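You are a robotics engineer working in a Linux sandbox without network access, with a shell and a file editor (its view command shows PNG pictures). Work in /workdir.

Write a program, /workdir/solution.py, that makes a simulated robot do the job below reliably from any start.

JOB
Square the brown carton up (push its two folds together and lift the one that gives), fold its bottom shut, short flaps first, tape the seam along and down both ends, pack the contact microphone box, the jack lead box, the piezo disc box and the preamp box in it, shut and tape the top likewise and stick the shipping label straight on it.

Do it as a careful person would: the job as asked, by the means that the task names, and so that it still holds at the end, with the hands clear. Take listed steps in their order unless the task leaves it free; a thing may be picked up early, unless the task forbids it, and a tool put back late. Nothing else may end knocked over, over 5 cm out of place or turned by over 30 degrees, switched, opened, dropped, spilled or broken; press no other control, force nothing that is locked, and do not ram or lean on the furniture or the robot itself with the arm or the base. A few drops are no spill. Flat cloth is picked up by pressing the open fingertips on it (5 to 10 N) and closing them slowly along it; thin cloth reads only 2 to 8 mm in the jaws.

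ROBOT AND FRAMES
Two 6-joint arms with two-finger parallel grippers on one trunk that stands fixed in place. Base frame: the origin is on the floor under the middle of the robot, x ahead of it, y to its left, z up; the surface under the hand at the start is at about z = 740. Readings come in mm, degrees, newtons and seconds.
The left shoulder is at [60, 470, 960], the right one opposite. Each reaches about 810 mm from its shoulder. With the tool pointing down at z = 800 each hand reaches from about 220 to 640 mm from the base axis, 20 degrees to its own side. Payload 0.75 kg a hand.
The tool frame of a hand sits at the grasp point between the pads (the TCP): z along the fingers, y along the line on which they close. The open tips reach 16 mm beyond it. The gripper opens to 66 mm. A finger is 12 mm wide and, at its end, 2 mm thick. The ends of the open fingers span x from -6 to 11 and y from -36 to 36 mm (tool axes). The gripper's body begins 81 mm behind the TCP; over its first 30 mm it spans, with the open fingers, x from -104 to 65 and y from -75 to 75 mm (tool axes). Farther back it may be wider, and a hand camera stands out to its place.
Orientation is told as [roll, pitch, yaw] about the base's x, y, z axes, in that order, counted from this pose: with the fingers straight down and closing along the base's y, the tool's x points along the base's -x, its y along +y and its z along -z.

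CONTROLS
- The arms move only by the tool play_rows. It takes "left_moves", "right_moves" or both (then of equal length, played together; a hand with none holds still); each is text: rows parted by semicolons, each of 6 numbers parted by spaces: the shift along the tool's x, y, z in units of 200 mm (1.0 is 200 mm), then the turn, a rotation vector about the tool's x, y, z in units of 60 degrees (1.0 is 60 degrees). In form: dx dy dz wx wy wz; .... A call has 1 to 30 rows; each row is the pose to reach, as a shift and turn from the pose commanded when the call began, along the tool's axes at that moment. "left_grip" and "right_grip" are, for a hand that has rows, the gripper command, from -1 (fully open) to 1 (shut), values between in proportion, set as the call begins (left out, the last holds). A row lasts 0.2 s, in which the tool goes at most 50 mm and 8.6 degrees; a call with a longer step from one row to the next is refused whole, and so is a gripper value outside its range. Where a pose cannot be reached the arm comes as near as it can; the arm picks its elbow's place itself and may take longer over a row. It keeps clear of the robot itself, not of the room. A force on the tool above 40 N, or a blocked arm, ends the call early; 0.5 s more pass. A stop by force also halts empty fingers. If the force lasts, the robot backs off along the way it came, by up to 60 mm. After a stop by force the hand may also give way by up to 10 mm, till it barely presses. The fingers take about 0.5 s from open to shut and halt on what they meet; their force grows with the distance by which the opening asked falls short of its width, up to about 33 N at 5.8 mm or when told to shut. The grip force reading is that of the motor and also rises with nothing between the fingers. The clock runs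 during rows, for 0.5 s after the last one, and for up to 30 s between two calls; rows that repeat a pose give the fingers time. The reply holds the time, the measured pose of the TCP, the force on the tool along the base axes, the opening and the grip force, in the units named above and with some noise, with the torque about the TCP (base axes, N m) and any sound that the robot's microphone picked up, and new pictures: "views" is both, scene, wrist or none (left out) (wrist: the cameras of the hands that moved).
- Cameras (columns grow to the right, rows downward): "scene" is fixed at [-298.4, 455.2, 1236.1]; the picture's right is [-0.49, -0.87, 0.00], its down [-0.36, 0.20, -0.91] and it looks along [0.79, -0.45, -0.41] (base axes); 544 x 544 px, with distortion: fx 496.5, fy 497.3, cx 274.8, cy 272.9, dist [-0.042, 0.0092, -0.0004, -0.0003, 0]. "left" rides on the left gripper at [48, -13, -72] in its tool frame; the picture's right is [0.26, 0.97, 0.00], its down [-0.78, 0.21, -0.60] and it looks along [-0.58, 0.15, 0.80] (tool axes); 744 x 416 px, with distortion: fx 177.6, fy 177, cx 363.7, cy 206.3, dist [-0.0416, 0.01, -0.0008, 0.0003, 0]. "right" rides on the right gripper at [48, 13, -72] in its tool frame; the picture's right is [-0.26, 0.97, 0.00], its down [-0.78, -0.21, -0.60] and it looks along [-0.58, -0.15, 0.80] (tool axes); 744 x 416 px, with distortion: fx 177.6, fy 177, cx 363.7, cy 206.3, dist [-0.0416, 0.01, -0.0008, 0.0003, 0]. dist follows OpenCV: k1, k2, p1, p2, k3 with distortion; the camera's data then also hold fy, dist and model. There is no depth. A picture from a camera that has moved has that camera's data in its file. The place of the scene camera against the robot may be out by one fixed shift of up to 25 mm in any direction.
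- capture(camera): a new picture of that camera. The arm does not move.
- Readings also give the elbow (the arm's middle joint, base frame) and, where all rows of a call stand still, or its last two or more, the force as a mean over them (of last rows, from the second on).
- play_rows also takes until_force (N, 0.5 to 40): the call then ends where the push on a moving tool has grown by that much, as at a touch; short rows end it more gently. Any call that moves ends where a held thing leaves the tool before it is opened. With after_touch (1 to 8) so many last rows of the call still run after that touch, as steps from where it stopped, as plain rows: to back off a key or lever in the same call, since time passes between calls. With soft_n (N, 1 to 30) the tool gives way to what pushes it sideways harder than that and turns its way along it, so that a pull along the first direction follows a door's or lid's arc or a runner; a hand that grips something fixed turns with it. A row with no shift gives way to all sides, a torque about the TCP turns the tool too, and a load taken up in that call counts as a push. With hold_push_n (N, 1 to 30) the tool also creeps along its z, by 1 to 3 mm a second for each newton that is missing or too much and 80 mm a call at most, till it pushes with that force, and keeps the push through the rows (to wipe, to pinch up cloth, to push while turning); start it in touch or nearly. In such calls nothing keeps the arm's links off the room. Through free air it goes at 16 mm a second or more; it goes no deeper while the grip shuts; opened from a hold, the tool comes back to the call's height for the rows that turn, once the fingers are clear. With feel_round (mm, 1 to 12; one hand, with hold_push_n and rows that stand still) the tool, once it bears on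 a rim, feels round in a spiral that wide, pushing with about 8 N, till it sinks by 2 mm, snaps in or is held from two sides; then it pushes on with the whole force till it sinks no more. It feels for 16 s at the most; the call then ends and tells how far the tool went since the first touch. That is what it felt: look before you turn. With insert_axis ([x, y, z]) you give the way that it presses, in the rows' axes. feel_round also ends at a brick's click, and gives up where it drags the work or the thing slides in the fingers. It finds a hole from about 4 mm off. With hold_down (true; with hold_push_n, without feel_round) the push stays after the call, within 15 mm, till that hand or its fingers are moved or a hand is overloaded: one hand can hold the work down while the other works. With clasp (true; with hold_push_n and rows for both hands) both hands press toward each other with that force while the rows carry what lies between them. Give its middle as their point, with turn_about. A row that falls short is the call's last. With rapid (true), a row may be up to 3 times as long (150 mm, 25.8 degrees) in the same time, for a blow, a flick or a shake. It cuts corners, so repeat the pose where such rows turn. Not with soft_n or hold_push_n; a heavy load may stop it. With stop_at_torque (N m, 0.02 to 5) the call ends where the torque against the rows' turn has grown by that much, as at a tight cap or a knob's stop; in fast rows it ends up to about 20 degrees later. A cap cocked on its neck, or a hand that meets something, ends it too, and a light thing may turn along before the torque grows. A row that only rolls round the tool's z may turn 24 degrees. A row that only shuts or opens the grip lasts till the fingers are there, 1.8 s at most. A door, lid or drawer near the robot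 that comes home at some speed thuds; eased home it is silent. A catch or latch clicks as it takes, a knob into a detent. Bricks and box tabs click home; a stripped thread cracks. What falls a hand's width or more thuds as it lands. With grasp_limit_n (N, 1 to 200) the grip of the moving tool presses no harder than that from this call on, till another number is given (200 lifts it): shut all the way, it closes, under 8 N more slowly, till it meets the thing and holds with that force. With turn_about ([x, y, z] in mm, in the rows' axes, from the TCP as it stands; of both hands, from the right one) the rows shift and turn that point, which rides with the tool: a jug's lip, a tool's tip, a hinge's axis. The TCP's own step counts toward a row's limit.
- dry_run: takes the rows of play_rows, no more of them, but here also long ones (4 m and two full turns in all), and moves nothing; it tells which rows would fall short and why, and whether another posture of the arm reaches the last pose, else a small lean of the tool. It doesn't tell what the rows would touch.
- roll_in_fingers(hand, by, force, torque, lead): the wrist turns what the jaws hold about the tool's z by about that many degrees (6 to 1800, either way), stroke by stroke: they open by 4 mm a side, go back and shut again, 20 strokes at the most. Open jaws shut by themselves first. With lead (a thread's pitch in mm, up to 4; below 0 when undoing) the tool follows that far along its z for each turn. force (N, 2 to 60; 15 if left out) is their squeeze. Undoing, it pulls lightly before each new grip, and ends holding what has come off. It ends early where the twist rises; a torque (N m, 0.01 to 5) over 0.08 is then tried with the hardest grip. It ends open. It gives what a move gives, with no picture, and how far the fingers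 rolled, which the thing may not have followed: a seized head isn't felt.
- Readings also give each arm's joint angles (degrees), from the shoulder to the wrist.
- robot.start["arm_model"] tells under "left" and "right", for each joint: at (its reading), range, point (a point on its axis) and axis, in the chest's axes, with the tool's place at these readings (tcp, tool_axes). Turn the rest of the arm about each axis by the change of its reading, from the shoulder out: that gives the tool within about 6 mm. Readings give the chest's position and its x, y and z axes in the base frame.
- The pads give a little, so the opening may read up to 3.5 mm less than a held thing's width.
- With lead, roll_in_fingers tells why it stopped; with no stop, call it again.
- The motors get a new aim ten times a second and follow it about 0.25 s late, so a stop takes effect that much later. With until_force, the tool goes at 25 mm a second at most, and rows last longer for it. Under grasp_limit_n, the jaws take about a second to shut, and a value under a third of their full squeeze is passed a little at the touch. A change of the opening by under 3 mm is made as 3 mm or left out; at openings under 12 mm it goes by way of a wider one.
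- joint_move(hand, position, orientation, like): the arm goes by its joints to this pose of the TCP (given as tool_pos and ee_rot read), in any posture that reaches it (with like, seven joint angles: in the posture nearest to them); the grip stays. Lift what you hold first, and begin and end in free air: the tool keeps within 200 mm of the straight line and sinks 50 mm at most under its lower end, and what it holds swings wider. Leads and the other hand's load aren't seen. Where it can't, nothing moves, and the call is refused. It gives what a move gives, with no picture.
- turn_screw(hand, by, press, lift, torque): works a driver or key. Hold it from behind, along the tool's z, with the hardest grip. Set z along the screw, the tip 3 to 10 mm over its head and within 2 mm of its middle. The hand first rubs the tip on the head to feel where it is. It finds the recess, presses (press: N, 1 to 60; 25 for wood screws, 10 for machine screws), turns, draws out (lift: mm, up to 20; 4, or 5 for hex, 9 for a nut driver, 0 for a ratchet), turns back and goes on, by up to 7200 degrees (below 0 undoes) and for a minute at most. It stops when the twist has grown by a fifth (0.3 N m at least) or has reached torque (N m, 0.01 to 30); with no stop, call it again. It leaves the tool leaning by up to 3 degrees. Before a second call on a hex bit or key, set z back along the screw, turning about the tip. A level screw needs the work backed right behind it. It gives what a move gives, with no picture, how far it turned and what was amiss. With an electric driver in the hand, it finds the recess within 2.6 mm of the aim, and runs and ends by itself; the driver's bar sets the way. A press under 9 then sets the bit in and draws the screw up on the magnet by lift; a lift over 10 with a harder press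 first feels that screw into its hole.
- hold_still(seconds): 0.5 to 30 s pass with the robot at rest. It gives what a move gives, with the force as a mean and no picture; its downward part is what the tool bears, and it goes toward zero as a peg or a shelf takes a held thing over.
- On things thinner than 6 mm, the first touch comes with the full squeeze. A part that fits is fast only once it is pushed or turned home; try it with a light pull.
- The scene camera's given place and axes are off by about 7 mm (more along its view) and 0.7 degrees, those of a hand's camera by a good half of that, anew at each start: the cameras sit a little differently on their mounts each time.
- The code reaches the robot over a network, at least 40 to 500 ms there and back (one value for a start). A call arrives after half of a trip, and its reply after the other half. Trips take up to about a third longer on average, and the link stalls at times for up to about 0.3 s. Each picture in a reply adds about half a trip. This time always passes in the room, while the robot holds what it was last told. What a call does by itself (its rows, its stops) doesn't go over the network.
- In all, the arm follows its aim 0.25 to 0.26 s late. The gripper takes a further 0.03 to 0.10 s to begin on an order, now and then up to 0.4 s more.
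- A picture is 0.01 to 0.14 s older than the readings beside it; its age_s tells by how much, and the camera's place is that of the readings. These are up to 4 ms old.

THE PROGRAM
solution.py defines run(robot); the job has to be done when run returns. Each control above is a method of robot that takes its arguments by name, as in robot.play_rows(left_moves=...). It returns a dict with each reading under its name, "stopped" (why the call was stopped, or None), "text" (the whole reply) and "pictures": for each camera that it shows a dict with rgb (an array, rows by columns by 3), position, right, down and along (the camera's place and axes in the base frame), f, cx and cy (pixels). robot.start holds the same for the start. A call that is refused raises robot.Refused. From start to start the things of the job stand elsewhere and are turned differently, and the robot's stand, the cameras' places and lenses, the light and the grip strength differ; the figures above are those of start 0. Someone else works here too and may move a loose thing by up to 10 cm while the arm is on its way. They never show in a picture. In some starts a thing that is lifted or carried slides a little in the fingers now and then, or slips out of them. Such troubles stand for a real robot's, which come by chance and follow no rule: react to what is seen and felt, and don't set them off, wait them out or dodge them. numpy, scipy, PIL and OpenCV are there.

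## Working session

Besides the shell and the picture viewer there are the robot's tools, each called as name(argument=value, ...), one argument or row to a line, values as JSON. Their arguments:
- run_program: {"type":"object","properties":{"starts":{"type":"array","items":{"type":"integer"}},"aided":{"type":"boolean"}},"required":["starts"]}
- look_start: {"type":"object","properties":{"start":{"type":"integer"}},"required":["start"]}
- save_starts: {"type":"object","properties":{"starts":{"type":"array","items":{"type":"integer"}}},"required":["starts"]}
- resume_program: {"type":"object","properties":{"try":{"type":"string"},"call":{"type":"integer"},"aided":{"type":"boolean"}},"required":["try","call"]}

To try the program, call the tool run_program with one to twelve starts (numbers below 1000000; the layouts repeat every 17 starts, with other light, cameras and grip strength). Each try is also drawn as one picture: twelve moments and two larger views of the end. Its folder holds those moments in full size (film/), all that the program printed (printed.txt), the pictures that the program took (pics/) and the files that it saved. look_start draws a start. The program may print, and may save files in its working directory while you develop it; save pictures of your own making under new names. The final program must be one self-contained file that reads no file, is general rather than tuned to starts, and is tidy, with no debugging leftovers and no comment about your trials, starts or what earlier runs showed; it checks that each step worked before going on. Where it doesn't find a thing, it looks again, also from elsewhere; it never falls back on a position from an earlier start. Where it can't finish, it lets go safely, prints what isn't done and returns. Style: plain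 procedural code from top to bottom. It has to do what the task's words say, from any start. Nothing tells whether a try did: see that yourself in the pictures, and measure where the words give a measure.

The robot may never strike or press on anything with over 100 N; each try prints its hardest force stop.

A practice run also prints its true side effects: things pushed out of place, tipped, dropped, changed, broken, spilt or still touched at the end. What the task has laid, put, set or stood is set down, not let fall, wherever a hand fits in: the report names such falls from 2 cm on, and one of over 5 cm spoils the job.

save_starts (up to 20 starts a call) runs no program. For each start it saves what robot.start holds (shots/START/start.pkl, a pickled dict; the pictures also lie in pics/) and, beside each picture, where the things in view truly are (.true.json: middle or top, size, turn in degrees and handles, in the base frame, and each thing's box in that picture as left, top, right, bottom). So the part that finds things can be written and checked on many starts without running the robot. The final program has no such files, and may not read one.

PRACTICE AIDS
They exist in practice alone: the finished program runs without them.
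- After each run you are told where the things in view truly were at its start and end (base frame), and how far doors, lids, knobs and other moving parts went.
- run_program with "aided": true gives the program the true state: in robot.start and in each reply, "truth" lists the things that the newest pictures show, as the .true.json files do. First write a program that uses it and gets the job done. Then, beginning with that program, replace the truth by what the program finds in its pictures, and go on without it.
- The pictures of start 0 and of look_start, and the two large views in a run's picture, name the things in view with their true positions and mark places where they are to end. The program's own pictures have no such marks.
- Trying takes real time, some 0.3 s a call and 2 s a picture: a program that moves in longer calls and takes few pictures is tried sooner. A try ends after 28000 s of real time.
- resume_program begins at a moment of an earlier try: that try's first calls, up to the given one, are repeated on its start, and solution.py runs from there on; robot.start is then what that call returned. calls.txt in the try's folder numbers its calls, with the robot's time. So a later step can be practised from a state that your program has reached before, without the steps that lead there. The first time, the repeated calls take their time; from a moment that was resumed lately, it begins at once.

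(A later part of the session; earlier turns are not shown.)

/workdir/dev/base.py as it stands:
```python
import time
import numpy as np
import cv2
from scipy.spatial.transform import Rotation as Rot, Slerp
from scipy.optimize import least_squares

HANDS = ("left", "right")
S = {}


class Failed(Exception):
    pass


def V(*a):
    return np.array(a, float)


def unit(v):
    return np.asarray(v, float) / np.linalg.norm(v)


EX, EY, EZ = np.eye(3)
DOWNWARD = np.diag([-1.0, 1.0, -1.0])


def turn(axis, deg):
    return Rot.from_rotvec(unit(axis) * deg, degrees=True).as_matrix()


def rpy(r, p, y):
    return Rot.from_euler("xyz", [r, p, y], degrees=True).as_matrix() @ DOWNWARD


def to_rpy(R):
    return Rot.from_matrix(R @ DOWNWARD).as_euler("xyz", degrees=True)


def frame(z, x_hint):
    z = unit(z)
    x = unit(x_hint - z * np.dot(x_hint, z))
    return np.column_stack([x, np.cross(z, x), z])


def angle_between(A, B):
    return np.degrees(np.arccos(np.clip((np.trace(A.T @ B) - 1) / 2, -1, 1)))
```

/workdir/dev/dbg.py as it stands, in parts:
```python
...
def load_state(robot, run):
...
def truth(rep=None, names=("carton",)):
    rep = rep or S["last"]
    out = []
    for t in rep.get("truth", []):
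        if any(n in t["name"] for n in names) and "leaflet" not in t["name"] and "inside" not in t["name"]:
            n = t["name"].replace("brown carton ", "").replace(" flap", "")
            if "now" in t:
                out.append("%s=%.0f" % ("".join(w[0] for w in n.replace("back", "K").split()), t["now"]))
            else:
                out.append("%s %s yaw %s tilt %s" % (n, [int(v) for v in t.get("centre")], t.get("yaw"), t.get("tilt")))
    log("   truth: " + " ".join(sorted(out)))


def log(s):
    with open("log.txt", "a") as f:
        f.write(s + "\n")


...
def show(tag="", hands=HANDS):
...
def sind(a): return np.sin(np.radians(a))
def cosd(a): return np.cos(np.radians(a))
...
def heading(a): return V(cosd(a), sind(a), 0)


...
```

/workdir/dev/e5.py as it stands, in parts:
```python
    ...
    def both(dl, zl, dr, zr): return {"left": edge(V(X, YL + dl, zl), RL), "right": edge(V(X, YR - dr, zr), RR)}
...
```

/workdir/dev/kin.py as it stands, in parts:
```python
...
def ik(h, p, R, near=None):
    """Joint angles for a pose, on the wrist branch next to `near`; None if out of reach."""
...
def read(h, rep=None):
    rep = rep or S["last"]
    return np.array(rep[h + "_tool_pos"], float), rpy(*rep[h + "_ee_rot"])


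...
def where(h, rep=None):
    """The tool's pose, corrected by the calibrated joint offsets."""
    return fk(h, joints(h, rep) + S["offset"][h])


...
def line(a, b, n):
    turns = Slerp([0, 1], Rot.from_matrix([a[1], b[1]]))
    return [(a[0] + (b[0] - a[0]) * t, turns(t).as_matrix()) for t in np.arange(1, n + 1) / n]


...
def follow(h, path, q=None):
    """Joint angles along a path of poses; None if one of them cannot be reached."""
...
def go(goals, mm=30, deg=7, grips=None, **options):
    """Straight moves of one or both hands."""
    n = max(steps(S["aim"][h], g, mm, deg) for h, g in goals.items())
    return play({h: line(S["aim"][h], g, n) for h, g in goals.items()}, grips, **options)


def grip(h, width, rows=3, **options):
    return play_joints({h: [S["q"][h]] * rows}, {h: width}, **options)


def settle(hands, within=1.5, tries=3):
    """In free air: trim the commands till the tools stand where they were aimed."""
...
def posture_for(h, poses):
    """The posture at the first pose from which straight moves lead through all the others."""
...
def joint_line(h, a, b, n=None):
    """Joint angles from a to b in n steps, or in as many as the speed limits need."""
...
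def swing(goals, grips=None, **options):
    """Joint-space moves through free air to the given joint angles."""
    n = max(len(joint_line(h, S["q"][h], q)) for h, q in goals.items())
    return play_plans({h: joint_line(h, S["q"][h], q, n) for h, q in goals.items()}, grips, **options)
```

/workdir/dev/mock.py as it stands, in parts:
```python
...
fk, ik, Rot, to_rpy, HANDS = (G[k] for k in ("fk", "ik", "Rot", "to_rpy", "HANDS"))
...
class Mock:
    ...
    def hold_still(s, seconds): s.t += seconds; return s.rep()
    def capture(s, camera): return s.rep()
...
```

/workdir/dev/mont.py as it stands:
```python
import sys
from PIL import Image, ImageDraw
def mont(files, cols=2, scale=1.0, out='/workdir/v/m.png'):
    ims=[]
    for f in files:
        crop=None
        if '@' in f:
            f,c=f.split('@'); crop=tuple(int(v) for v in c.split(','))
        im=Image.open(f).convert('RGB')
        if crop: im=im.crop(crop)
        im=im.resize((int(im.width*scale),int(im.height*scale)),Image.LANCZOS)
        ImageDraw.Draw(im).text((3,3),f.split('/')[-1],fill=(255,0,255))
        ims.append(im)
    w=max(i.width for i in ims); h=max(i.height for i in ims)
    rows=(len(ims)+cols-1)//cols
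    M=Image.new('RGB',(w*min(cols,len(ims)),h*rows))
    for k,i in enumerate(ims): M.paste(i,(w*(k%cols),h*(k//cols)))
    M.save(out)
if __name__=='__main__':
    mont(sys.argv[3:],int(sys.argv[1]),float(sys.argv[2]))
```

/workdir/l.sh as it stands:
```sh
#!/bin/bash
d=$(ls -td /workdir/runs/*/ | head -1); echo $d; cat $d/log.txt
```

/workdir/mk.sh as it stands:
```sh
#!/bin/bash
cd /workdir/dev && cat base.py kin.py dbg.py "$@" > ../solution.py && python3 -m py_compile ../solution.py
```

```bash
cd /workdir; ./l.sh | sed 's/brown carton//; s/tilt 90//'
```

```text
/workdir/runs/040_start2/
swung t=170.3  | l [433,25,1030] off [1,0,-1] F [-6,5,-1] w 65.9 | r [305,-120,1010] off [-1,0,0] F [4,6,2] w 65.9
at t=171.7  | l [428,20,984] off [0,0,-1] F [0,0,4] w 65.9 | r [310,-117,962] off [-1,-2,0] F [0,0,4] w 65.9
k1 t=173.1  | l [421,16,982] off [0,1,-3] F [3,-2,0] w 65.9 | r [317,-110,964] off [-1,0,0] F [-4,-6,-1] w 65.9
   truth: Kb=-1 Kt=0 Kw=93  [343, -78, 864] yaw -43.0  fb=0 ft=1 lb=88 lw=87 rb=93 rw=87
k2 t=174.7  | l [410,9,981] off [0,0,-4] F [8,-2,0] w 65.9 | r [331,-102,965] off [0,-2,1] F [-7,-9,0] w 65.3
   truth: Kb=11 Kt=0 Kw=93  [347, -82, 865] yaw -40.0  fb=12 ft=1 lb=88 lw=87 rb=93 rw=87
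k3 t=176.1  | l [410,10,980] off [0,1,-5] F [5,1,-2] w 65.9 | r [343,-91,961] off [0,1,1] F [-8,-9,1] w 65.6
   truth: Kb=13 Kt=0 Kw=92  [350, -81, 864] yaw -39.0  fb=26 ft=1 lb=88 lw=88 rb=92 rw=88
k4 t=177.7  | l [409,9,980] off [-1,0,-5] F [8,-5,0] w 65.9 | r [352,-80,950] off [-2,4,2] F [-6,-5,6] w 65.9
   truth: Kb=11 Kw=93  [348, -83, 864] yaw -39.0  fb=43 ft=3 lb=89 lw=87 rb=92 rt=1 rw=87
k5 t=179.1  | l [412,12,980] off [0,2,-5] F [6,-6,1] w 65.9 | r [358,-77,926] off [-5,5,1] F [-2,1,12] w 65.9
   truth: Kb=8 Kw=93  [349, -82, 864] yaw -39.0  fb=63 ft=2 lb=89 lw=87 rb=92 rt=1 rw=87
k6 t=180.6  | l [411,12,981] off [-4,0,-5] F [-1,4,-4] w 65.9 | r [357,-82,903] off [-8,4,-3] F [-2,2,11] w 65.9
   truth: Kb=4 Kw=93  [346, -86, 864] yaw -39.0  fb=90 ft=5 lb=90 lw=87 rb=92 rt=1 rw=87
k7 t=182.1  | l [408,8,981] off [0,0,-4] F [7,-2,-1] w 65.9 | r [357,-82,902] off [-7,4,-3] F [-6,-1,10] w 65.9
   truth: Kb=9 Kw=92  [346, -86, 864] yaw -39.0  fb=90 ft=5 lb=90 lw=88 rb=92 rt=1 rw=88
k8 t=183.5  | l [401,5,979] off [6,5,-3] F [8,0,3] w 65.9 | r [357,-82,902] off [-7,4,-3] F [-7,-4,11] w 65.9
   truth: Kb=15 Kw=91  [346, -86, 864] yaw -39.0  fb=90 ft=5 lb=90 lw=89 rb=92 rt=1 rw=89
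k9 t=185.0  | l [386,-6,969] off [3,0,-1] F [5,1,8] w 65.9 | r [357,-82,902] off [-8,4,-3] F [-3,0,12] w 65.9
   truth: Kb=38 Kw=90  [346, -86, 864] yaw -39.0  fb=90 ft=5 lb=90 lw=90 rb=92 rt=1 rw=90
k10 t=186.5  | l [374,-7,943] off [1,1,-6] F [4,-2,9] w 65.9 | r [357,-82,903] off [-7,4,-3] F [-3,1,8] w 65.9
   truth: Kb=68 Kw=89  [346, -86, 864] yaw -39.0  fb=90 ft=5 lb=90 lw=91 rb=92 rt=1 rw=91
k11 t=187.9  | l [368,-4,928] off [-3,-3,-2] F [2,-7,16] w 65.9 | r [357,-82,903] off [-7,4,-3] F [0,4,12] w 65.9
   truth: Kb=90 Kw=89  [346, -86, 864] yaw -39.0  fb=90 ft=5 lb=91 lt=-1 lw=91 rb=92 rw=91
press t=189.4  | l [369,-3,928] off [-2,-2,-2] F [4,-10,24] w 65.9 | r [358,-83,904] off [-6,4,-2] F [0,0,2] w 65.9
off t=191.5  | l [369,-3,928] off [-2,-1,-1] F [3,-9,25] w 65.9 | r [315,-138,974] off [-2,-1,-1] F [4,6,-1] w 65.9
   truth: Kb=90 Kt=2 Kw=89  [347, -85, 864] yaw -39.0  fb=90 lb=91 lt=-1 lw=91 rb=92 rw=91
   truth: Kb=90 Kt=2 Kw=89  [348, -85, 864] yaw -39.0  fb=90 lb=91 lt=-1 lw=91 rb=92 rw=91
   walls {'': [348, -85, 864], 'left wall': [312, 43, 864], 'back wall': [442, 36, 864], 'right wall': [478, -91, 864]}
```

```bash
cd /workdir
tail -2 runs/040_start2/calls.txt; cd dev; cat > e27.py <<'EOF'
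GT = np.column_stack([V(-0.8, 0, 0.6), V(0, 1, 0), V(-0.6, 0, -0.8)])
ROLLER = V(-42, 17, 32) + GT @ V(141.5, -50.5, 0)
def gun_at(c, d, along, z, lean, across=0):
    x, y = -(EZ * cosd(lean) + d * sind(lean)), -(d * cosd(lean) - EZ * sind(lean))
    R = np.column_stack([x, y, np.cross(x, y)]) @ GT.T
    return c + along * d + across * np.cross(d, EZ) + z * EZ - R @ ROLLER, R
def gun_truth(cam="scene"):
    r = S["robot"].capture(camera=cam)
    for t in r.get("truth", []):
        if "tape" in t["name"]: log("   " + str({k: v for k, v in t.items() if k not in ("box", "size")}))
    truth(r)
EOF
cat > e28.py <<'EOF'
def run(robot):
    load_state(robot, "040_start2")
    G = turn(EZ, 6); g0 = V(498, -258, 769)
    p = g0 + G @ V(-45, -16.3, -2)
    R = frame(-EZ, -G[:, 0])
    c, d = V(395, -24.5, 0), heading(141)
    keys = [(p + V(0, 0, 130), R), (p, R), (p + V(0, 0, 230), R), gun_at(c, d, -160, 870, -35), gun_at(c, d, -120, 860, -35), gun_at(c, d, -108, 926, 0), gun_at(c, d, 108, 926, 0), gun_at(c, d, 120, 860, 50)]
    q = posture_for("right", keys); log(str(q.round()))
    for k in keys[1:]:
        q = follow("right", line(fk("right", q), k, 20), q)[-1]; log(str(q.round()))
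    swing({"right": posture_for("right", keys)}, grips={"right": 66})
    go({"right": (p, R)}, mm=15); show("at", ["right"])
    grip("right", 0)
    go({"right": (p + V(0, 0, 100), R)}, mm=10)
    go({"right": (p + V(0, 0, 230), R)}, mm=20); show("up", ["right"]); gun_truth()
    go({"right": gun_at(c, d, -170, 870, -35)}, mm=20, deg=5); settle(["right"]); show("start", ["right"]); gun_truth(); gun_truth("left"); gun_truth("right")
EOF
cd ..; ./mk.sh e27.py e28.py; python3 dev/mock.py 040 191.5 2>&1 | tail -8; grep '^\[' /tmp/mock/log.txt
```

```text
104 191.5 s play_rows
105 191.7 s capture
  File "/workdir/dev/mock.py", line 69, in <module>
    G["run"](robot)
    ~~~~~~~~^^^^^^^
  File "/workdir/solution.py", line 390, in run
    q = posture_for("right", keys); log(str(q.round()))
  File "/workdir/solution.py", line 251, in posture_for
    raise Failed("the %s arm has no posture for %s" % (h, np.round(poses[0][0])))
<run_path>.Failed: the right arm has no posture for [ 455. -279.  897.]grep: /tmp/mock/log.txt: No such file or directory
```

```bash
cd /workdir; cat > dev/a11.py <<'EOF'
exec(open('/workdir/dev/base.py').read()+open('/workdir/dev/kin.py').read()+open('/workdir/dev/dbg.py').read()+open('/workdir/dev/e27.py').read())
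S["offset"]={h:np.zeros(6) for h in HANDS}
G = turn(EZ, 6); g0 = V(498, -258, 769)
p = g0 + G @ V(-45, -16.3, -2)
R = frame(-EZ, -G[:, 0])
print(ik("right",p,R).round(), ik("right",p+V(0,0,230),R))
for phi in (120,141,160,180):
  c, d = V(395, -24.5, 0), heading(phi); print(phi)
  for k in [(-160, 870, -35), (-120, 860, -35),(-120, 860, 0), (-108, 926, 0), (0, 926, 0),(108, 926, 0), (108, 926, 40), (120, 860, 50)]:
    P=gun_at(c,d,*k); q=ik("right",*P); print("  ",k,P[0].round(), None if q is None else q.round())
EOF
python3 dev/a11.py
```

```text
[26. 35. 99.  0. 47. 20.] [25.81870143 16.08914072 80.56925065  0.         83.34160863 19.81870143]
120
   (-160, 870, -35) [ 544. -284. 1010.] [  7.  11. 106.  75.  41. 123.]
   (-120, 860, -35) [ 524. -249. 1000.] [ 13.   9. 110.  80.  35. 121.]
   (-120, 860, 0) [ 471. -158. 1054.] [  40.    2.  104.  -22.   23. -153.]
   (-108, 926, 0) [ 465. -147. 1120.] [  42.    0.   93.  -17.   35. -158.]
   (0, 926, 0) [ 411.  -54. 1120.] [  58.    7.   84.  -33.   43. -137.]
   (108, 926, 0) [ 357.   40. 1120.] [  70.   20.   66.  -39.   55. -129.]
   (108, 926, 40) [ 291.  155. 1096.] None
   (120, 860, 50) [ 271.  189. 1011.] None
141
   (-160, 870, -35) [ 627. -213. 1010.] [ 10.  38.  62.  62.  63. 135.]
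   (-120, 860, -35) [ 596. -188. 1000.] [ 13.  33.  73.  65.  57. 131.]
   (-120, 860, 0) [ 514. -121. 1054.] [ 32.  13.  89.  31.  30. 141.]
   (-108, 926, 0) [ 505. -114. 1120.] [ 34.  11.  80.  22.  40. 153.]
   (0, 926, 0) [ 421.  -46. 1120.] [ 49.   7.  85.   3.  35. 177.]
   (108, 926, 0) [ 337.   22. 1120.] [  64.    9.   82.  -18.   38. -158.]
   (108, 926, 40) [ 234.  106. 1096.] [  88.   30.   61.  -60.   66. -149.]
   (120, 860, 50) [ 203.  131. 1011.] [  93.   41.   61.  -70.   69. -142.]
160
   (-160, 870, -35) [ 676. -127. 1010.] None
   (-120, 860, -35) [ 638. -113. 1000.] None
   (-120, 860, 0) [ 539.  -77. 1054.] [ 30.  27.  68.  43.  49. 121.]
   (-108, 926, 0) [ 528.  -73. 1120.] [ 31.  25.  58.  37.  57. 132.]
   (0, 926, 0) [ 426.  -36. 1120.] [ 42.  12.  78.  32.  45. 139.]
   (108, 926, 0) [3.25e+02 1.00e+00 1.12e+03] [ 57.   5.  88.  18.  36. 157.]
   (108, 926, 40) [ 200.   46. 1096.] [  88.    8.   94.  -63.   44. -148.]
   (120, 860, 50) [ 162.   60. 1011.] [  95.   18.  100.  -83.   50. -128.]
180
   (-160, 870, -35) [ 694.  -25. 1010.] None
   (-120, 860, -35) [ 654.  -25. 1000.] None
   (-120, 860, 0) [ 548.  -25. 1054.] [ 30.  55.  18.  45.  78. 123.]
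   (-108, 926, 0) [ 536.  -25. 1120.] None
   (0, 926, 0) [ 428.  -25. 1120.] [ 38.  22.  64.  45.  64. 119.]
   (108, 926, 0) [ 320.  -25. 1120.] [ 48.   5.  87.  43.  52. 121.]
   (108, 926, 40) [ 188.  -25. 1096.] [  80.  -11.  116.  -47.   19. -174.]
   (120, 860, 50) [ 148.  -25. 1011.] [  91.   -3.  129. -108.   30. -113.]
```

```bash
cd /workdir/dev; cat > e27.py <<'EOF'
GT = np.column_stack([V(0.8, 0, 0.6), V(0, -1, 0), V(0.6, 0, -0.8)])
ROLLER = GT @ V(141.5 + 45, -50.5 + 16.3, 2)
def gun_at(c, d, along, z, lean, across=0):
    x, y = -(EZ * cosd(lean) + d * sind(lean)), -(d * cosd(lean) - EZ * sind(lean))
    R = np.column_stack([x, y, np.cross(x, y)]) @ GT.T
    return c + along * d + across * np.cross(d, EZ) + z * EZ - R @ ROLLER, R
def gun_truth(cam="scene"):
    r = S["robot"].capture(camera=cam)
    p, R = where("right")
    for t in r.get("truth", []):
        if "gun" in t["name"]:
            c, hd = R.T @ (V(*t["centre"]) - p), R.T @ (V(*t["handles"][0]) - p)
            log("   gun in tool: centre %s handle %s pivot %.1f  %s" % (c.round(), hd.round(), np.degrees(np.arctan2((c - hd)[2], (c - hd)[0])), {k: v for k, v in t.items() if k not in ("box", "size", "name", "handles")}))
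        elif "tape" in t["name"]: log("   " + str(t))
    truth(r)
EOF
cat > e28.py <<'EOF'
def run(robot):
    load_state(robot, "040_start2")
    G = turn(EZ, 6); g0 = V(498, -258, 769)
    p = g0 + G @ V(-45, -16.3, -2)
    R = G @ frame(V(sind(32), 0, -cosd(32)), EX)
    c, d = V(395, -24.5, 0), heading(141)
    keys = [(p + V(0, -40, 150), R), (p + V(0, 0, 60), R), (p, R), (p + V(0, -60, 230), R)]
    q = posture_for("right", keys); log(str(q.round()))
    for k in keys[1:]:
        q = follow("right", line(fk("right", q), k, 20), q)[-1]; log(str(q.round()))
    p0, R0 = S["aim"]["right"]
    go({"right": (p0 + V(0, -150, 60), R0)}, grips={"right": 50})
    swing({"right": posture_for("right", keys)})
    go({"right": keys[1]}); settle(["right"])
    go({"right": (p, R)}, mm=15, views="wrist"); show("at", ["right"])
    grip("right", 0)
    go({"right": (p + V(0, 0, 60), R)}, mm=10)
    go({"right": keys[3]}, mm=20); show("up", ["right"]); gun_truth()
    tape = [gun_at(c, d, -200, 900, -35), gun_at(c, d, -120, 860, -35), gun_at(c, d, -108, 926, 0), gun_at(c, d, 108, 926, 0), gun_at(c, d, 120, 860, 55)]
    q = posture_for("right", tape); log(str(q.round()))
    for qq in joint_line("right", S["q"]["right"], q)[::3]:
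        pp, RR = fk("right", qq); log("[roller %s" % (pp + RR @ ROLLER).round())
    swing({"right": q}); settle(["right"]); show("start", ["right"]); gun_truth(); gun_truth("left"); gun_truth("right")
EOF
cd ..; ./mk.sh e27.py e28.py; python3 dev/mock.py 040 191.5 2>&1 | tail -8; grep '^\[' /tmp/mock/log.txt
```

```text
state /workdir/runs/040_start2/state_00191.5.pkl time 191.5
mock ok: 12 calls, t=219
[  26.    3.  122.  -23.   27. -142.]
[  32.   18.  122.  -53.   17. -106.]
[ 32.  28. 123. -89.  13. -69.]
[  23.   -6.  115.  -13.   41. -156.]
[  7.  45.  45.  58.  70. -37.]
[roller [ 649. -365.  977.]
[roller [ 656. -391.  952.]
[roller [ 651. -403.  919.]
[roller [ 638. -398.  885.]
[roller [ 620. -376.  855.]
[roller [ 600. -338.  834.]
[roller [ 582. -291.  827.]
[roller [ 567. -240.  836.]
[roller [ 557. -191.  861.]
[roller [ 550. -150.  900.]
```

```bash
cd /workdir; sed -i 's/V(0, -60, 230)/V(0, -60, 290)/; s/gun_at(c, d, -200, 900, -35), /gun_at(c, d, -170, 950, -30), /' dev/e28.py; ./mk.sh e27.py e28.py; python3 dev/mock.py 040 191.5 2>&1 | tail -8; grep '^\[' /tmp/mock/log.txt | tail -8
```

```text
state /workdir/runs/040_start2/state_00191.5.pkl time 191.5
mock ok: 12 calls, t=219
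[roller [ 652. -381. 1012.]
[roller [ 645. -387.  979.]
[roller [ 630. -376.  945.]
[roller [ 609. -349.  915.]
[roller [ 585. -307.  896.]
[roller [ 562. -255.  892.]
[roller [ 544. -199.  905.]
[roller [ 530. -147.  936.]
```

resume_program(
  try="040_start2",
  call=104,
  aided=true,
)

```text
start 2: the program ran to its end; ended at 224 s after 20 calls; force stops 0; side effects: pk carton back bottom is still touched; pk carton front bottom is still touched; pk gun is still touched; picture: runs/041_start2/film.png
truly, at the start (base frame, mm): contact microphone box middle [626.0, 345.0, 767.0], turned 122.0 degrees; brown carton inside top [432.0, 85.0, 818.0], turned -90.0 degrees; jack lead box middle [378.0, 418.0, 765.0], turned 158.0 degrees; piezo disc box middle [503.0, 290.0, 763.0], turned -22.0 degrees; preamp box middle [370.0, 242.0, 762.0], turned 78.0 degrees; shipping label middle [504.0, -426.0, 815.0], turned -98.0 degrees; brown carton back bottom flap middle [388.0, -65.0, 751.0], turned to 0.0 degrees (shut 90.0, open 0.0); brown carton front bottom flap middle [388.0, 85.0, 742.0], turned to 0.0 degrees (shut 90.0, open 0.0); brown carton left bottom flap middle [392.0, 115.0, 748.0], turned to 0.0 degrees (shut 90.0, open 0.0); order board middle [503.0, 354.0, 744.0], turned -93.0 degrees; brown carton back wall middle [475.0, -65.0, 751.0], turned to 178.0 degrees (shut 90.0, open 0.0); brown carton left wall middle [475.0, 115.0, 748.0], turned to 2.0 degrees (shut 90.0, open 0.0); brown carton left top flap middle [557.0, 115.0, 748.0], turned to 0.0 degrees (shut 90.0, open 0.0); brown carton back top flap middle [561.0, -65.0, 751.0], turned to 0.0 degrees (shut 90.0, open 0.0); brown carton front top flap middle [561.0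, 85.0, 742.0], turned to 0.0 degrees (shut 90.0, open 0.0); red tape gun middle [498.0, -258.0, 769.0], turned 6.0 degrees
truly, at the end (base frame, mm): brown carton middle [349.0, -83.0, 864.0], turned -39.0 degrees; contact microphone box middle [626.0, 345.0, 767.0], turned 122.0 degrees; brown carton inside top [398.0, -23.0, 906.0], turned -39.0 degrees; jack lead box middle [378.0, 418.0, 765.0], turned 158.0 degrees; piezo disc box middle [503.0, 290.0, 763.0], turned -22.0 degrees; preamp box middle [365.0, 241.0, 762.0], turned 78.0 degrees; shipping label middle [504.0, -426.0, 815.0], turned -98.0 degrees; brown carton left bottom flap middle [343.0, 22.0, 907.0], turned to 91.0 degrees (shut 90.0, open 0.0); brown carton back bottom flap middle [419.0, 9.0, 912.0], turned to 90.4 degrees (shut 90.0, open 0.0); brown carton front bottom flap middle [373.0, -53.0, 912.0], turned to 90.4 degrees (shut 90.0, open 0.0); red tape gun middle [622.0, -201.0, 1047.0], turned 144.0 degrees; brown carton left wall middle [313.0, 45.0, 864.0], turned to 91.2 degrees (shut 90.0, open 0.0); brown carton back wall middle [443.0, 39.0, 864.0], turned to 88.8 degrees (shut 90.0, open 0.0); brown carton right bottom flap middle [449.0, -66.0, 907.0], turned to 91.9 degrees (shut 90.0, open 0.0); brown carton right wall middle [479.0, -89.0, 864.0], turned to 91.2 degrees (shut 90.0, open 0.0); carton leaflet middle [822.0, 19.0, 873.0], turned -86.0 degrees
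truly, parts that move: brown carton back bottom flap turns from 90 (shut) to 0 (open) degrees: 0 at the start, -1 to 90.4 on the way, 90.4 at the end; brown carton front bottom flap turns from 90 (shut) to 0 (open) degrees: 0 at the start, -0.2 to 90.4 on the way, 90.4 at the end; brown carton left bottom flap turns from 90 (shut) to 0 (open) degrees: 0 at the start, 0 to 91 on the way, 91 at the end; brown carton back wall turns from 90 (shut) to 0 (open) degrees: 178 at the start, 88.8 to 178 on the way, 88.8 at the end; brown carton left wall turns from 90 (shut) to 0 (open) degrees: 2 at the start, 2 to 91.2 on the way, 91.2 at the end; brown carton left top flap turns from 90 (shut) to 0 (open) degrees: 0 at the start, -1.2 to 0 on the way, -1.2 at the end; brown carton back top flap turns from 90 (shut) to 0 (open) degrees: 0 at the start, 0 to 3.6 on the way, 3.6 at the end; brown carton front top flap turns from 90 (shut) to 0 (open) degrees: 0 at the start, 0 to 5.1 on the way, 4.4 at the end
state /workdir/runs/040_start2/state_00191.5.pkl time 191.5
```

```bash
cd /workdir; ./l.sh | grep -v '^\[' | sed 's/brown carton//; s/tilt 90//'; ls runs/041_start2/pics | tail -8
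```

```text
/workdir/runs/041_start2/
at t=207.6  | r [455,-280,767] off [0,-1,0] F [-4,-2,4] w 50.0
up t=214.0  | r [449,-344,1045] off [-6,-5,-12] F [2,1,-9] w 21.9
   gun in tool: centre [ 38. -19.  24.] handle [-38.  -1. -29.] pivot 34.7  {'centre': [491.0, -320.0, 1043.0], 'yaw': 6.0, 'tilt': 5, 'foot_top_z': [1000.0, 1086.0]}
   truth: Kb=90 Kw=89  [349, -83, 864] yaw -39.0  fb=90 lb=91 lt=-1 lw=91 rb=92 rw=91
start t=223.7  | r [627,-207,1092] off [3,0,-2] F [8,0,-1] w 21.9
   gun in tool: centre [ 33. -16.  27.] handle [-43.   2. -27.] pivot 35.1  {'centre': [622.0, -201.0, 1047.0], 'yaw': 144.0, 'tilt': 89, 'foot_top_z': [883.0, 1212.0]}
   truth: Kb=90 Kw=89  [349, -83, 864] yaw -39.0  fb=90 lb=91 lt=-1 lw=91 rb=92 rw=91
   gun in tool: centre [ 33. -16.  27.] handle [-43.   2. -27.] pivot 35.1  {'centre': [622.0, -201.0, 1047.0], 'yaw': 144.0, 'tilt': 89, 'foot_top_z': [883.0, 1212.0]}
   truth: Kb=90 Kt=4 Kw=89  [349, -83, 864] yaw -39.0  fb=90 lb=91 lw=91 rb=92 rw=91
   gun in tool: centre [ 33. -16.  27.] handle [-43.   2. -27.] pivot 35.1  {'centre': [622.0, -201.0, 1047.0], 'yaw': 144.0, 'tilt': 89, 'foot_top_z': [883.0, 1212.0]}
   truth: Kb=90 Kw=89  [349, -83, 864] yaw -39.0  fb=90 lb=91 lw=91 rb=92 rw=91
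158_scene.json
158_scene.png
164_scene.json
164_scene.png
165_left.json
165_left.png
166_right.json
166_right.png
```

```bash
cd /workdir; python3 dev/mont.py 2 1.0 runs/041_start2/pics/164_scene.png runs/041_start2/pics/165_left.png runs/041_start2/pics/166_right.png $(ls runs/041_start2/film/* | tail -3 | head -1); ls runs/041_start2/film; tail -5 runs/041_start2/calls.txt
```

```text
00_163s.png
01_172s.png
02_172s.png
03_182s.png
04_191s.png
05_202s.png
06_202s.png
07_214s.png
08_214s.png
09_224s.png
10_224s.png
11_224s.png
120 222.7 s play_rows
121 223.7 s play_rows
122 223.8 s capture
123 223.9 s capture
124 224.1 s capture
```

View /workdir/v/m.png

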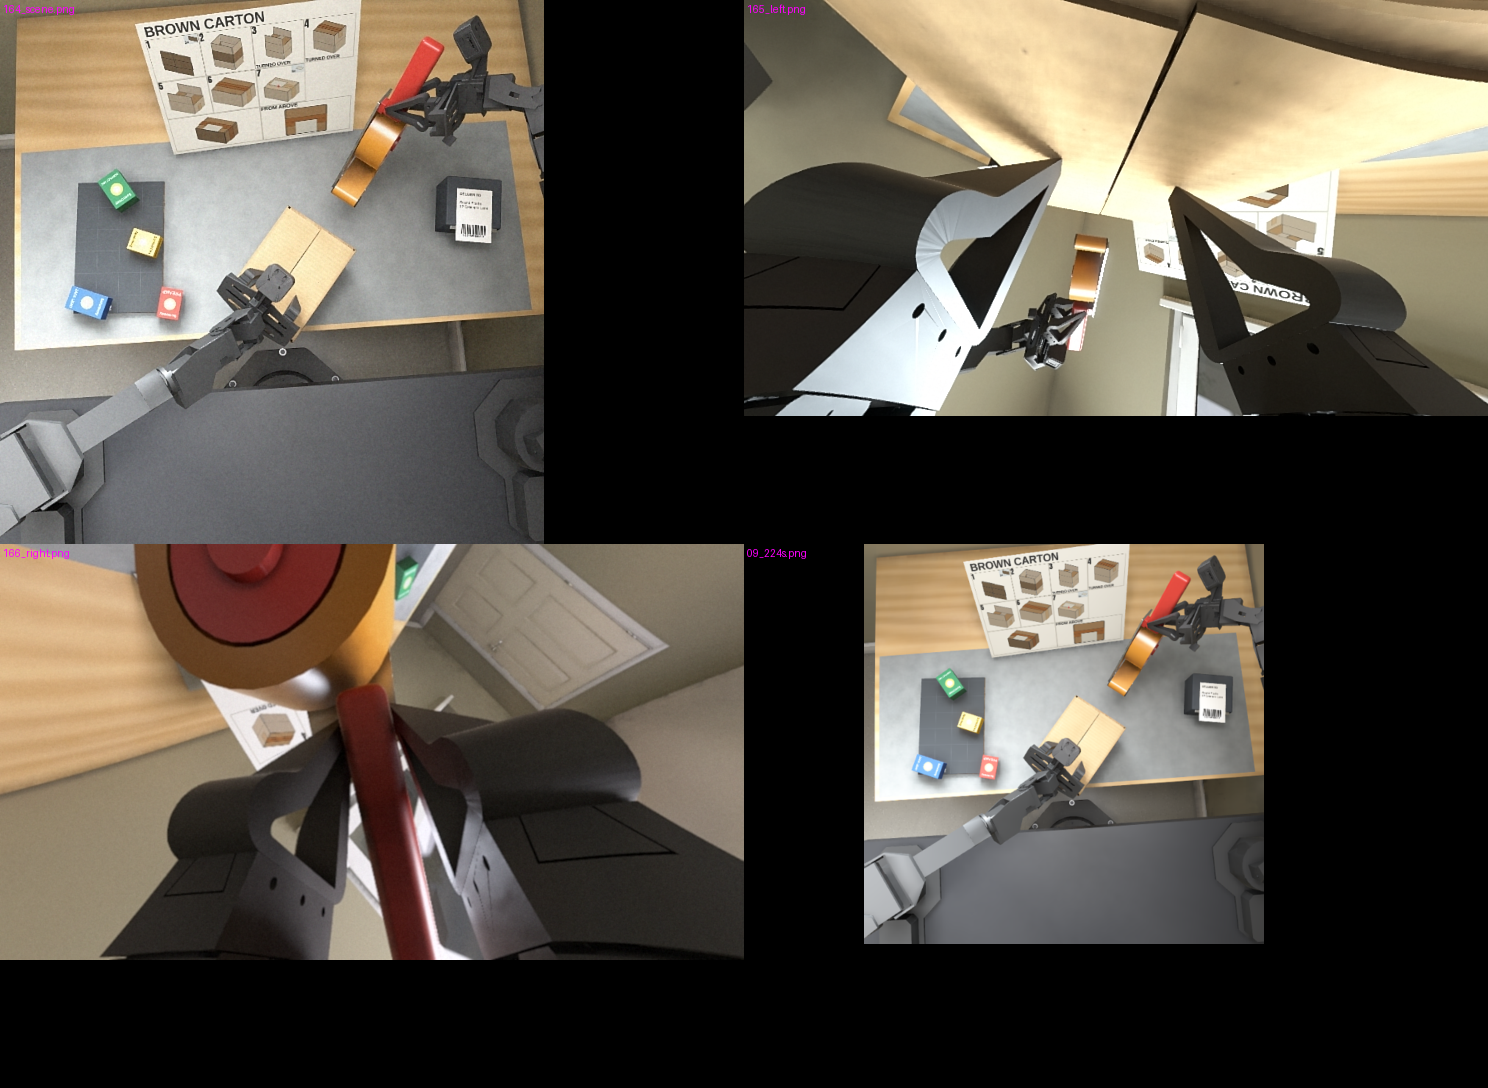

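```bash
cd /workdir
cd dev; cat > e29.py <<'EOF'
def run(robot):
    load_state(robot, "041_start2")
    c, d = V(396, -22, 0), heading(141)
    def to(along, z, lean, fd=0, fz=0, mm=8, **k):
        go({"right": gun_at(c, d, along, z, lean)}, mm=mm, deg=4, push={"right": fd * d - fz * EZ}, **k); show("%s %s %s" % (along, z, lean), ["right"])
    to(-150, 860, -30, mm=15); settle(["right"])
    to(-121, 860, -30, mm=4)
    to(-121, 860, -30, 8); robot.hold_still(seconds=1); gun_truth()
    to(-121, 885, -30, 8, mm=3, views="scene")
    to(-121, 913, -25, 8, mm=3); gun_truth()
    to(-117, 922, -15, 6, 6, mm=2)
    to(-108, 926, -5, 3, 10, mm=2); gun_truth("left")
    to(-70, 926, 0, 3, 10, mm=4); gun_truth()
    to(-40, 926, 0, 3, 10, mm=4); gun_truth(); gun_truth("left")
EOF
cd ..; ./mk.sh e27.py e29.py; python3 dev/mock.py 041 223.7 2>&1 | tail -8
```

```text
state /workdir/runs/041_start2/state_00223.7.pkl time 223.7
mock ok: 10 calls, t=252
```

resume_program(
  try="041_start2",
  call=121,
  aided=true,
)

```text
start 2: the program ran to its end; ended at 256 s after 19 calls; force stops 0; side effects: pk carton back bottom is still touched; pk carton front bottom is still touched; pk gun is still touched; picture: runs/042_start2/film.png
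truly, at the start (base frame, mm): contact microphone box middle [626.0, 345.0, 767.0], turned 122.0 degrees; brown carton inside top [432.0, 85.0, 818.0], turned -90.0 degrees; jack lead box middle [378.0, 418.0, 765.0], turned 158.0 degrees; piezo disc box middle [503.0, 290.0, 763.0], turned -22.0 degrees; preamp box middle [370.0, 242.0, 762.0], turned 78.0 degrees; shipping label middle [504.0, -426.0, 815.0], turned -98.0 degrees; brown carton back bottom flap middle [388.0, -65.0, 751.0], turned to 0.0 degrees (shut 90.0, open 0.0); brown carton front bottom flap middle [388.0, 85.0, 742.0], turned to 0.0 degrees (shut 90.0, open 0.0); brown carton left bottom flap middle [392.0, 115.0, 748.0], turned to 0.0 degrees (shut 90.0, open 0.0); order board middle [503.0, 354.0, 744.0], turned -93.0 degrees; brown carton back wall middle [475.0, -65.0, 751.0], turned to 178.0 degrees (shut 90.0, open 0.0); brown carton left wall middle [475.0, 115.0, 748.0], turned to 2.0 degrees (shut 90.0, open 0.0); brown carton left top flap middle [557.0, 115.0, 748.0], turned to 0.0 degrees (shut 90.0, open 0.0); brown carton back top flap middle [561.0, -65.0, 751.0], turned to 0.0 degrees (shut 90.0, open 0.0); brown carton front top flap middle [561.0, 85.0, 742.0], turned to 0.0 degrees (shut 90.0, open 0.0); red tape gun middle [498.0, -258.0, 769.0], turned 6.0 degrees
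truly, at the end (base frame, mm): brown carton middle [349.0, -82.0, 864.0], turned -39.0 degrees; contact microphone box middle [626.0, 345.0, 767.0], turned 122.0 degrees; brown carton inside top [397.0, -23.0, 906.0], turned -39.0 degrees; jack lead box middle [378.0, 418.0, 765.0], turned 158.0 degrees; piezo disc box middle [503.0, 290.0, 763.0], turned -22.0 degrees; preamp box middle [365.0, 241.0, 762.0], turned 78.0 degrees; shipping label middle [504.0, -426.0, 815.0], turned -98.0 degrees; brown carton left bottom flap middle [343.0, 22.0, 907.0], turned to 91.0 degrees (shut 90.0, open 0.0); brown carton back bottom flap middle [419.0, 10.0, 912.0], turned to 90.4 degrees (shut 90.0, open 0.0); brown carton front bottom flap middle [373.0, -53.0, 912.0], turned to 90.4 degrees (shut 90.0, open 0.0); red tape gun middle [492.0, -111.0, 1044.0], turned -62.0 degrees; brown carton left wall middle [313.0, 46.0, 864.0], turned to 91.3 degrees (shut 90.0, open 0.0); brown carton back wall middle [443.0, 39.0, 864.0], turned to 88.7 degrees (shut 90.0, open 0.0); brown carton right bottom flap middle [449.0, -65.0, 907.0], turned to 91.9 degrees (shut 90.0, open 0.0); brown carton right wall middle [479.0, -89.0, 864.0], turned to 91.3 degrees (shut 90.0, open 0.0); order board middle [503.0, 354.0, 744.0], turned -93.0 degrees
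truly, parts that move: brown carton back bottom flap turns from 90 (shut) to 0 (open) degrees: 0 at the start, 0 to 90.4 on the way, 90.4 at the end; brown carton front bottom flap turns from 90 (shut) to 0 (open) degrees: 0 at the start, 0 to 90.4 on the way, 90.4 at the end; brown carton left bottom flap turns from 90 (shut) to 0 (open) degrees: 0 at the start, 0 to 91 on the way, 91 at the end; brown carton back wall turns from 90 (shut) to 0 (open) degrees: 178 at the start, 88.7 to 178 on the way, 88.7 at the end; brown carton left wall turns from 90 (shut) to 0 (open) degrees: 2 at the start, 2 to 91.3 on the way, 91.3 at the end; brown carton left top flap turns from 90 (shut) to 0 (open) degrees: 0 at the start, 0 to 0 on the way, 0 at the end; brown carton back top flap turns from 90 (shut) to 0 (open) degrees: 0 at the start, 0 to 0 on the way, 0 at the end; brown carton front top flap turns from 90 (shut) to 0 (open) degrees: 0 at the start, 0 to 3.8 on the way, 1.4 at the end
state /workdir/runs/041_start2/state_00223.7.pkl time 223.7
```

```bash
cd /workdir; ./l.sh | grep -v '^\[' | sed 's/brown carton//; s/tilt 90//' | cut -c1-200; python3 dev/mont.py 3 0.9 $(ls runs/042_start2/pics/*scene.png | tail -4) $(ls runs/042_start2/pics/*left.png | tail -2)
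```

```text
/workdir/runs/042_start2/
-150 860 -30 t=225.7  | r [611,-192,1006] off [2,1,2] F [2,0,-2] w 21.9
-121 860 -30 t=230.9  | r [587,-177,1000] off [0,-3,-4] F [16,3,-6] w 21.9
-121 860 -30 t=231.7  | r [579,-167,1001] off [-8,7,-3] F [18,1,-4] w 21.9
   gun in tool: centre [ 32. -17.  26.] handle [-43.   4. -27.] pivot 35.0  {'centre': [576.0, -163.0, 957.0], 'yaw': 147.0, 'tilt': 89, 'foot_top_z': [791.0, 1123.0]}
   truth: Kb=90 Kw=89  [349, -83, 864] yaw -39.0  fb=90 ft=2 lb=91 lw=91 rb=92 rw=91
   !! heard: rip
-121 885 -30 t=235.8  | r [576,-165,1024] off [-11,9,-6] F [8,-3,-10] w 21.9
   !! heard: rip, rip
-121 913 -25 t=239.3  | r [566,-155,1063] off [-10,11,-5] F [8,-2,-8] w 21.9
   gun in tool: centre [ 33. -18.  25.] handle [-42.   4. -28.] pivot 35.6  {'centre': [567.0, -155.0, 1017.0], 'yaw': 149.0, 'tilt': 88, 'foot_top_z': [851.0, 1183.0]}
   truth: Kb=90 Kw=89  [349, -82, 864] yaw -39.0  fb=90 ft=2 lb=91 lw=91 rb=92 rw=91
-117 922 -15 t=244.2  | r [543,-141,1073] off [-8,4,-20] F [16,2,-2] w 21.9
-108 926 -5 t=249.2  | r [518,-124,1078] off [-3,-4,-30] F [16,4,-3] w 21.9
   gun in tool: centre [ 34. -19.  25.] handle [-42.   4. -29.] pivot 35.8  {'centre': [528.0, -136.0, 1035.0], 'yaw': -143.0, 'tilt': 85, 'foot_top_z': [878.0, 1192.0]}
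   truth: Kb=90 Kw=89  [349, -82, 864] yaw -39.0  fb=90 ft=1 lb=91 lw=91 rb=92 rw=91
-70 926 0 t=252.8  | r [486,-102,1084] off [8,-16,-29] F [16,3,0] w 23.0
   gun in tool: centre [ 34. -23.  25.] handle [-40.   6. -28.] pivot 36.2  {'centre': [504.0, -120.0, 1043.0], 'yaw': -65.0, 'tilt': 85, 'foot_top_z': [879.0, 1208.0]}
   truth: Kb=90 Kw=89  [349, -82, 864] yaw -39.0  fb=90 ft=1 lb=91 lw=91 rb=92 rw=91
-40 926 0 t=255.2  | r [471,-90,1082] off [16,-23,-30] F [14,1,-5] w 24.3
   gun in tool: centre [ 33. -25.  24.] handle [-40.   8. -27.] pivot 35.2  {'centre': [492.0, -111.0, 1044.0], 'yaw': -62.0, 'tilt': 82, 'foot_top_z': [877.0, 1211.0]}
   truth: Kb=90 Kw=89  [349, -82, 864] yaw -39.0  fb=90 ft=1 lb=91 lw=91 rb=92 rw=91
   gun in tool: centre [ 33. -25.  24.] handle [-40.   8. -27.] pivot 35.2  {'centre': [492.0, -111.0, 1044.0], 'yaw': -62.0, 'tilt': 82, 'foot_top_z': [877.0, 1211.0]}
   truth: Kb=90 Kw=89  [349, -82, 864] yaw -39.0  fb=90 ft=1 lb=91 lw=91 rb=92 rw=91
```

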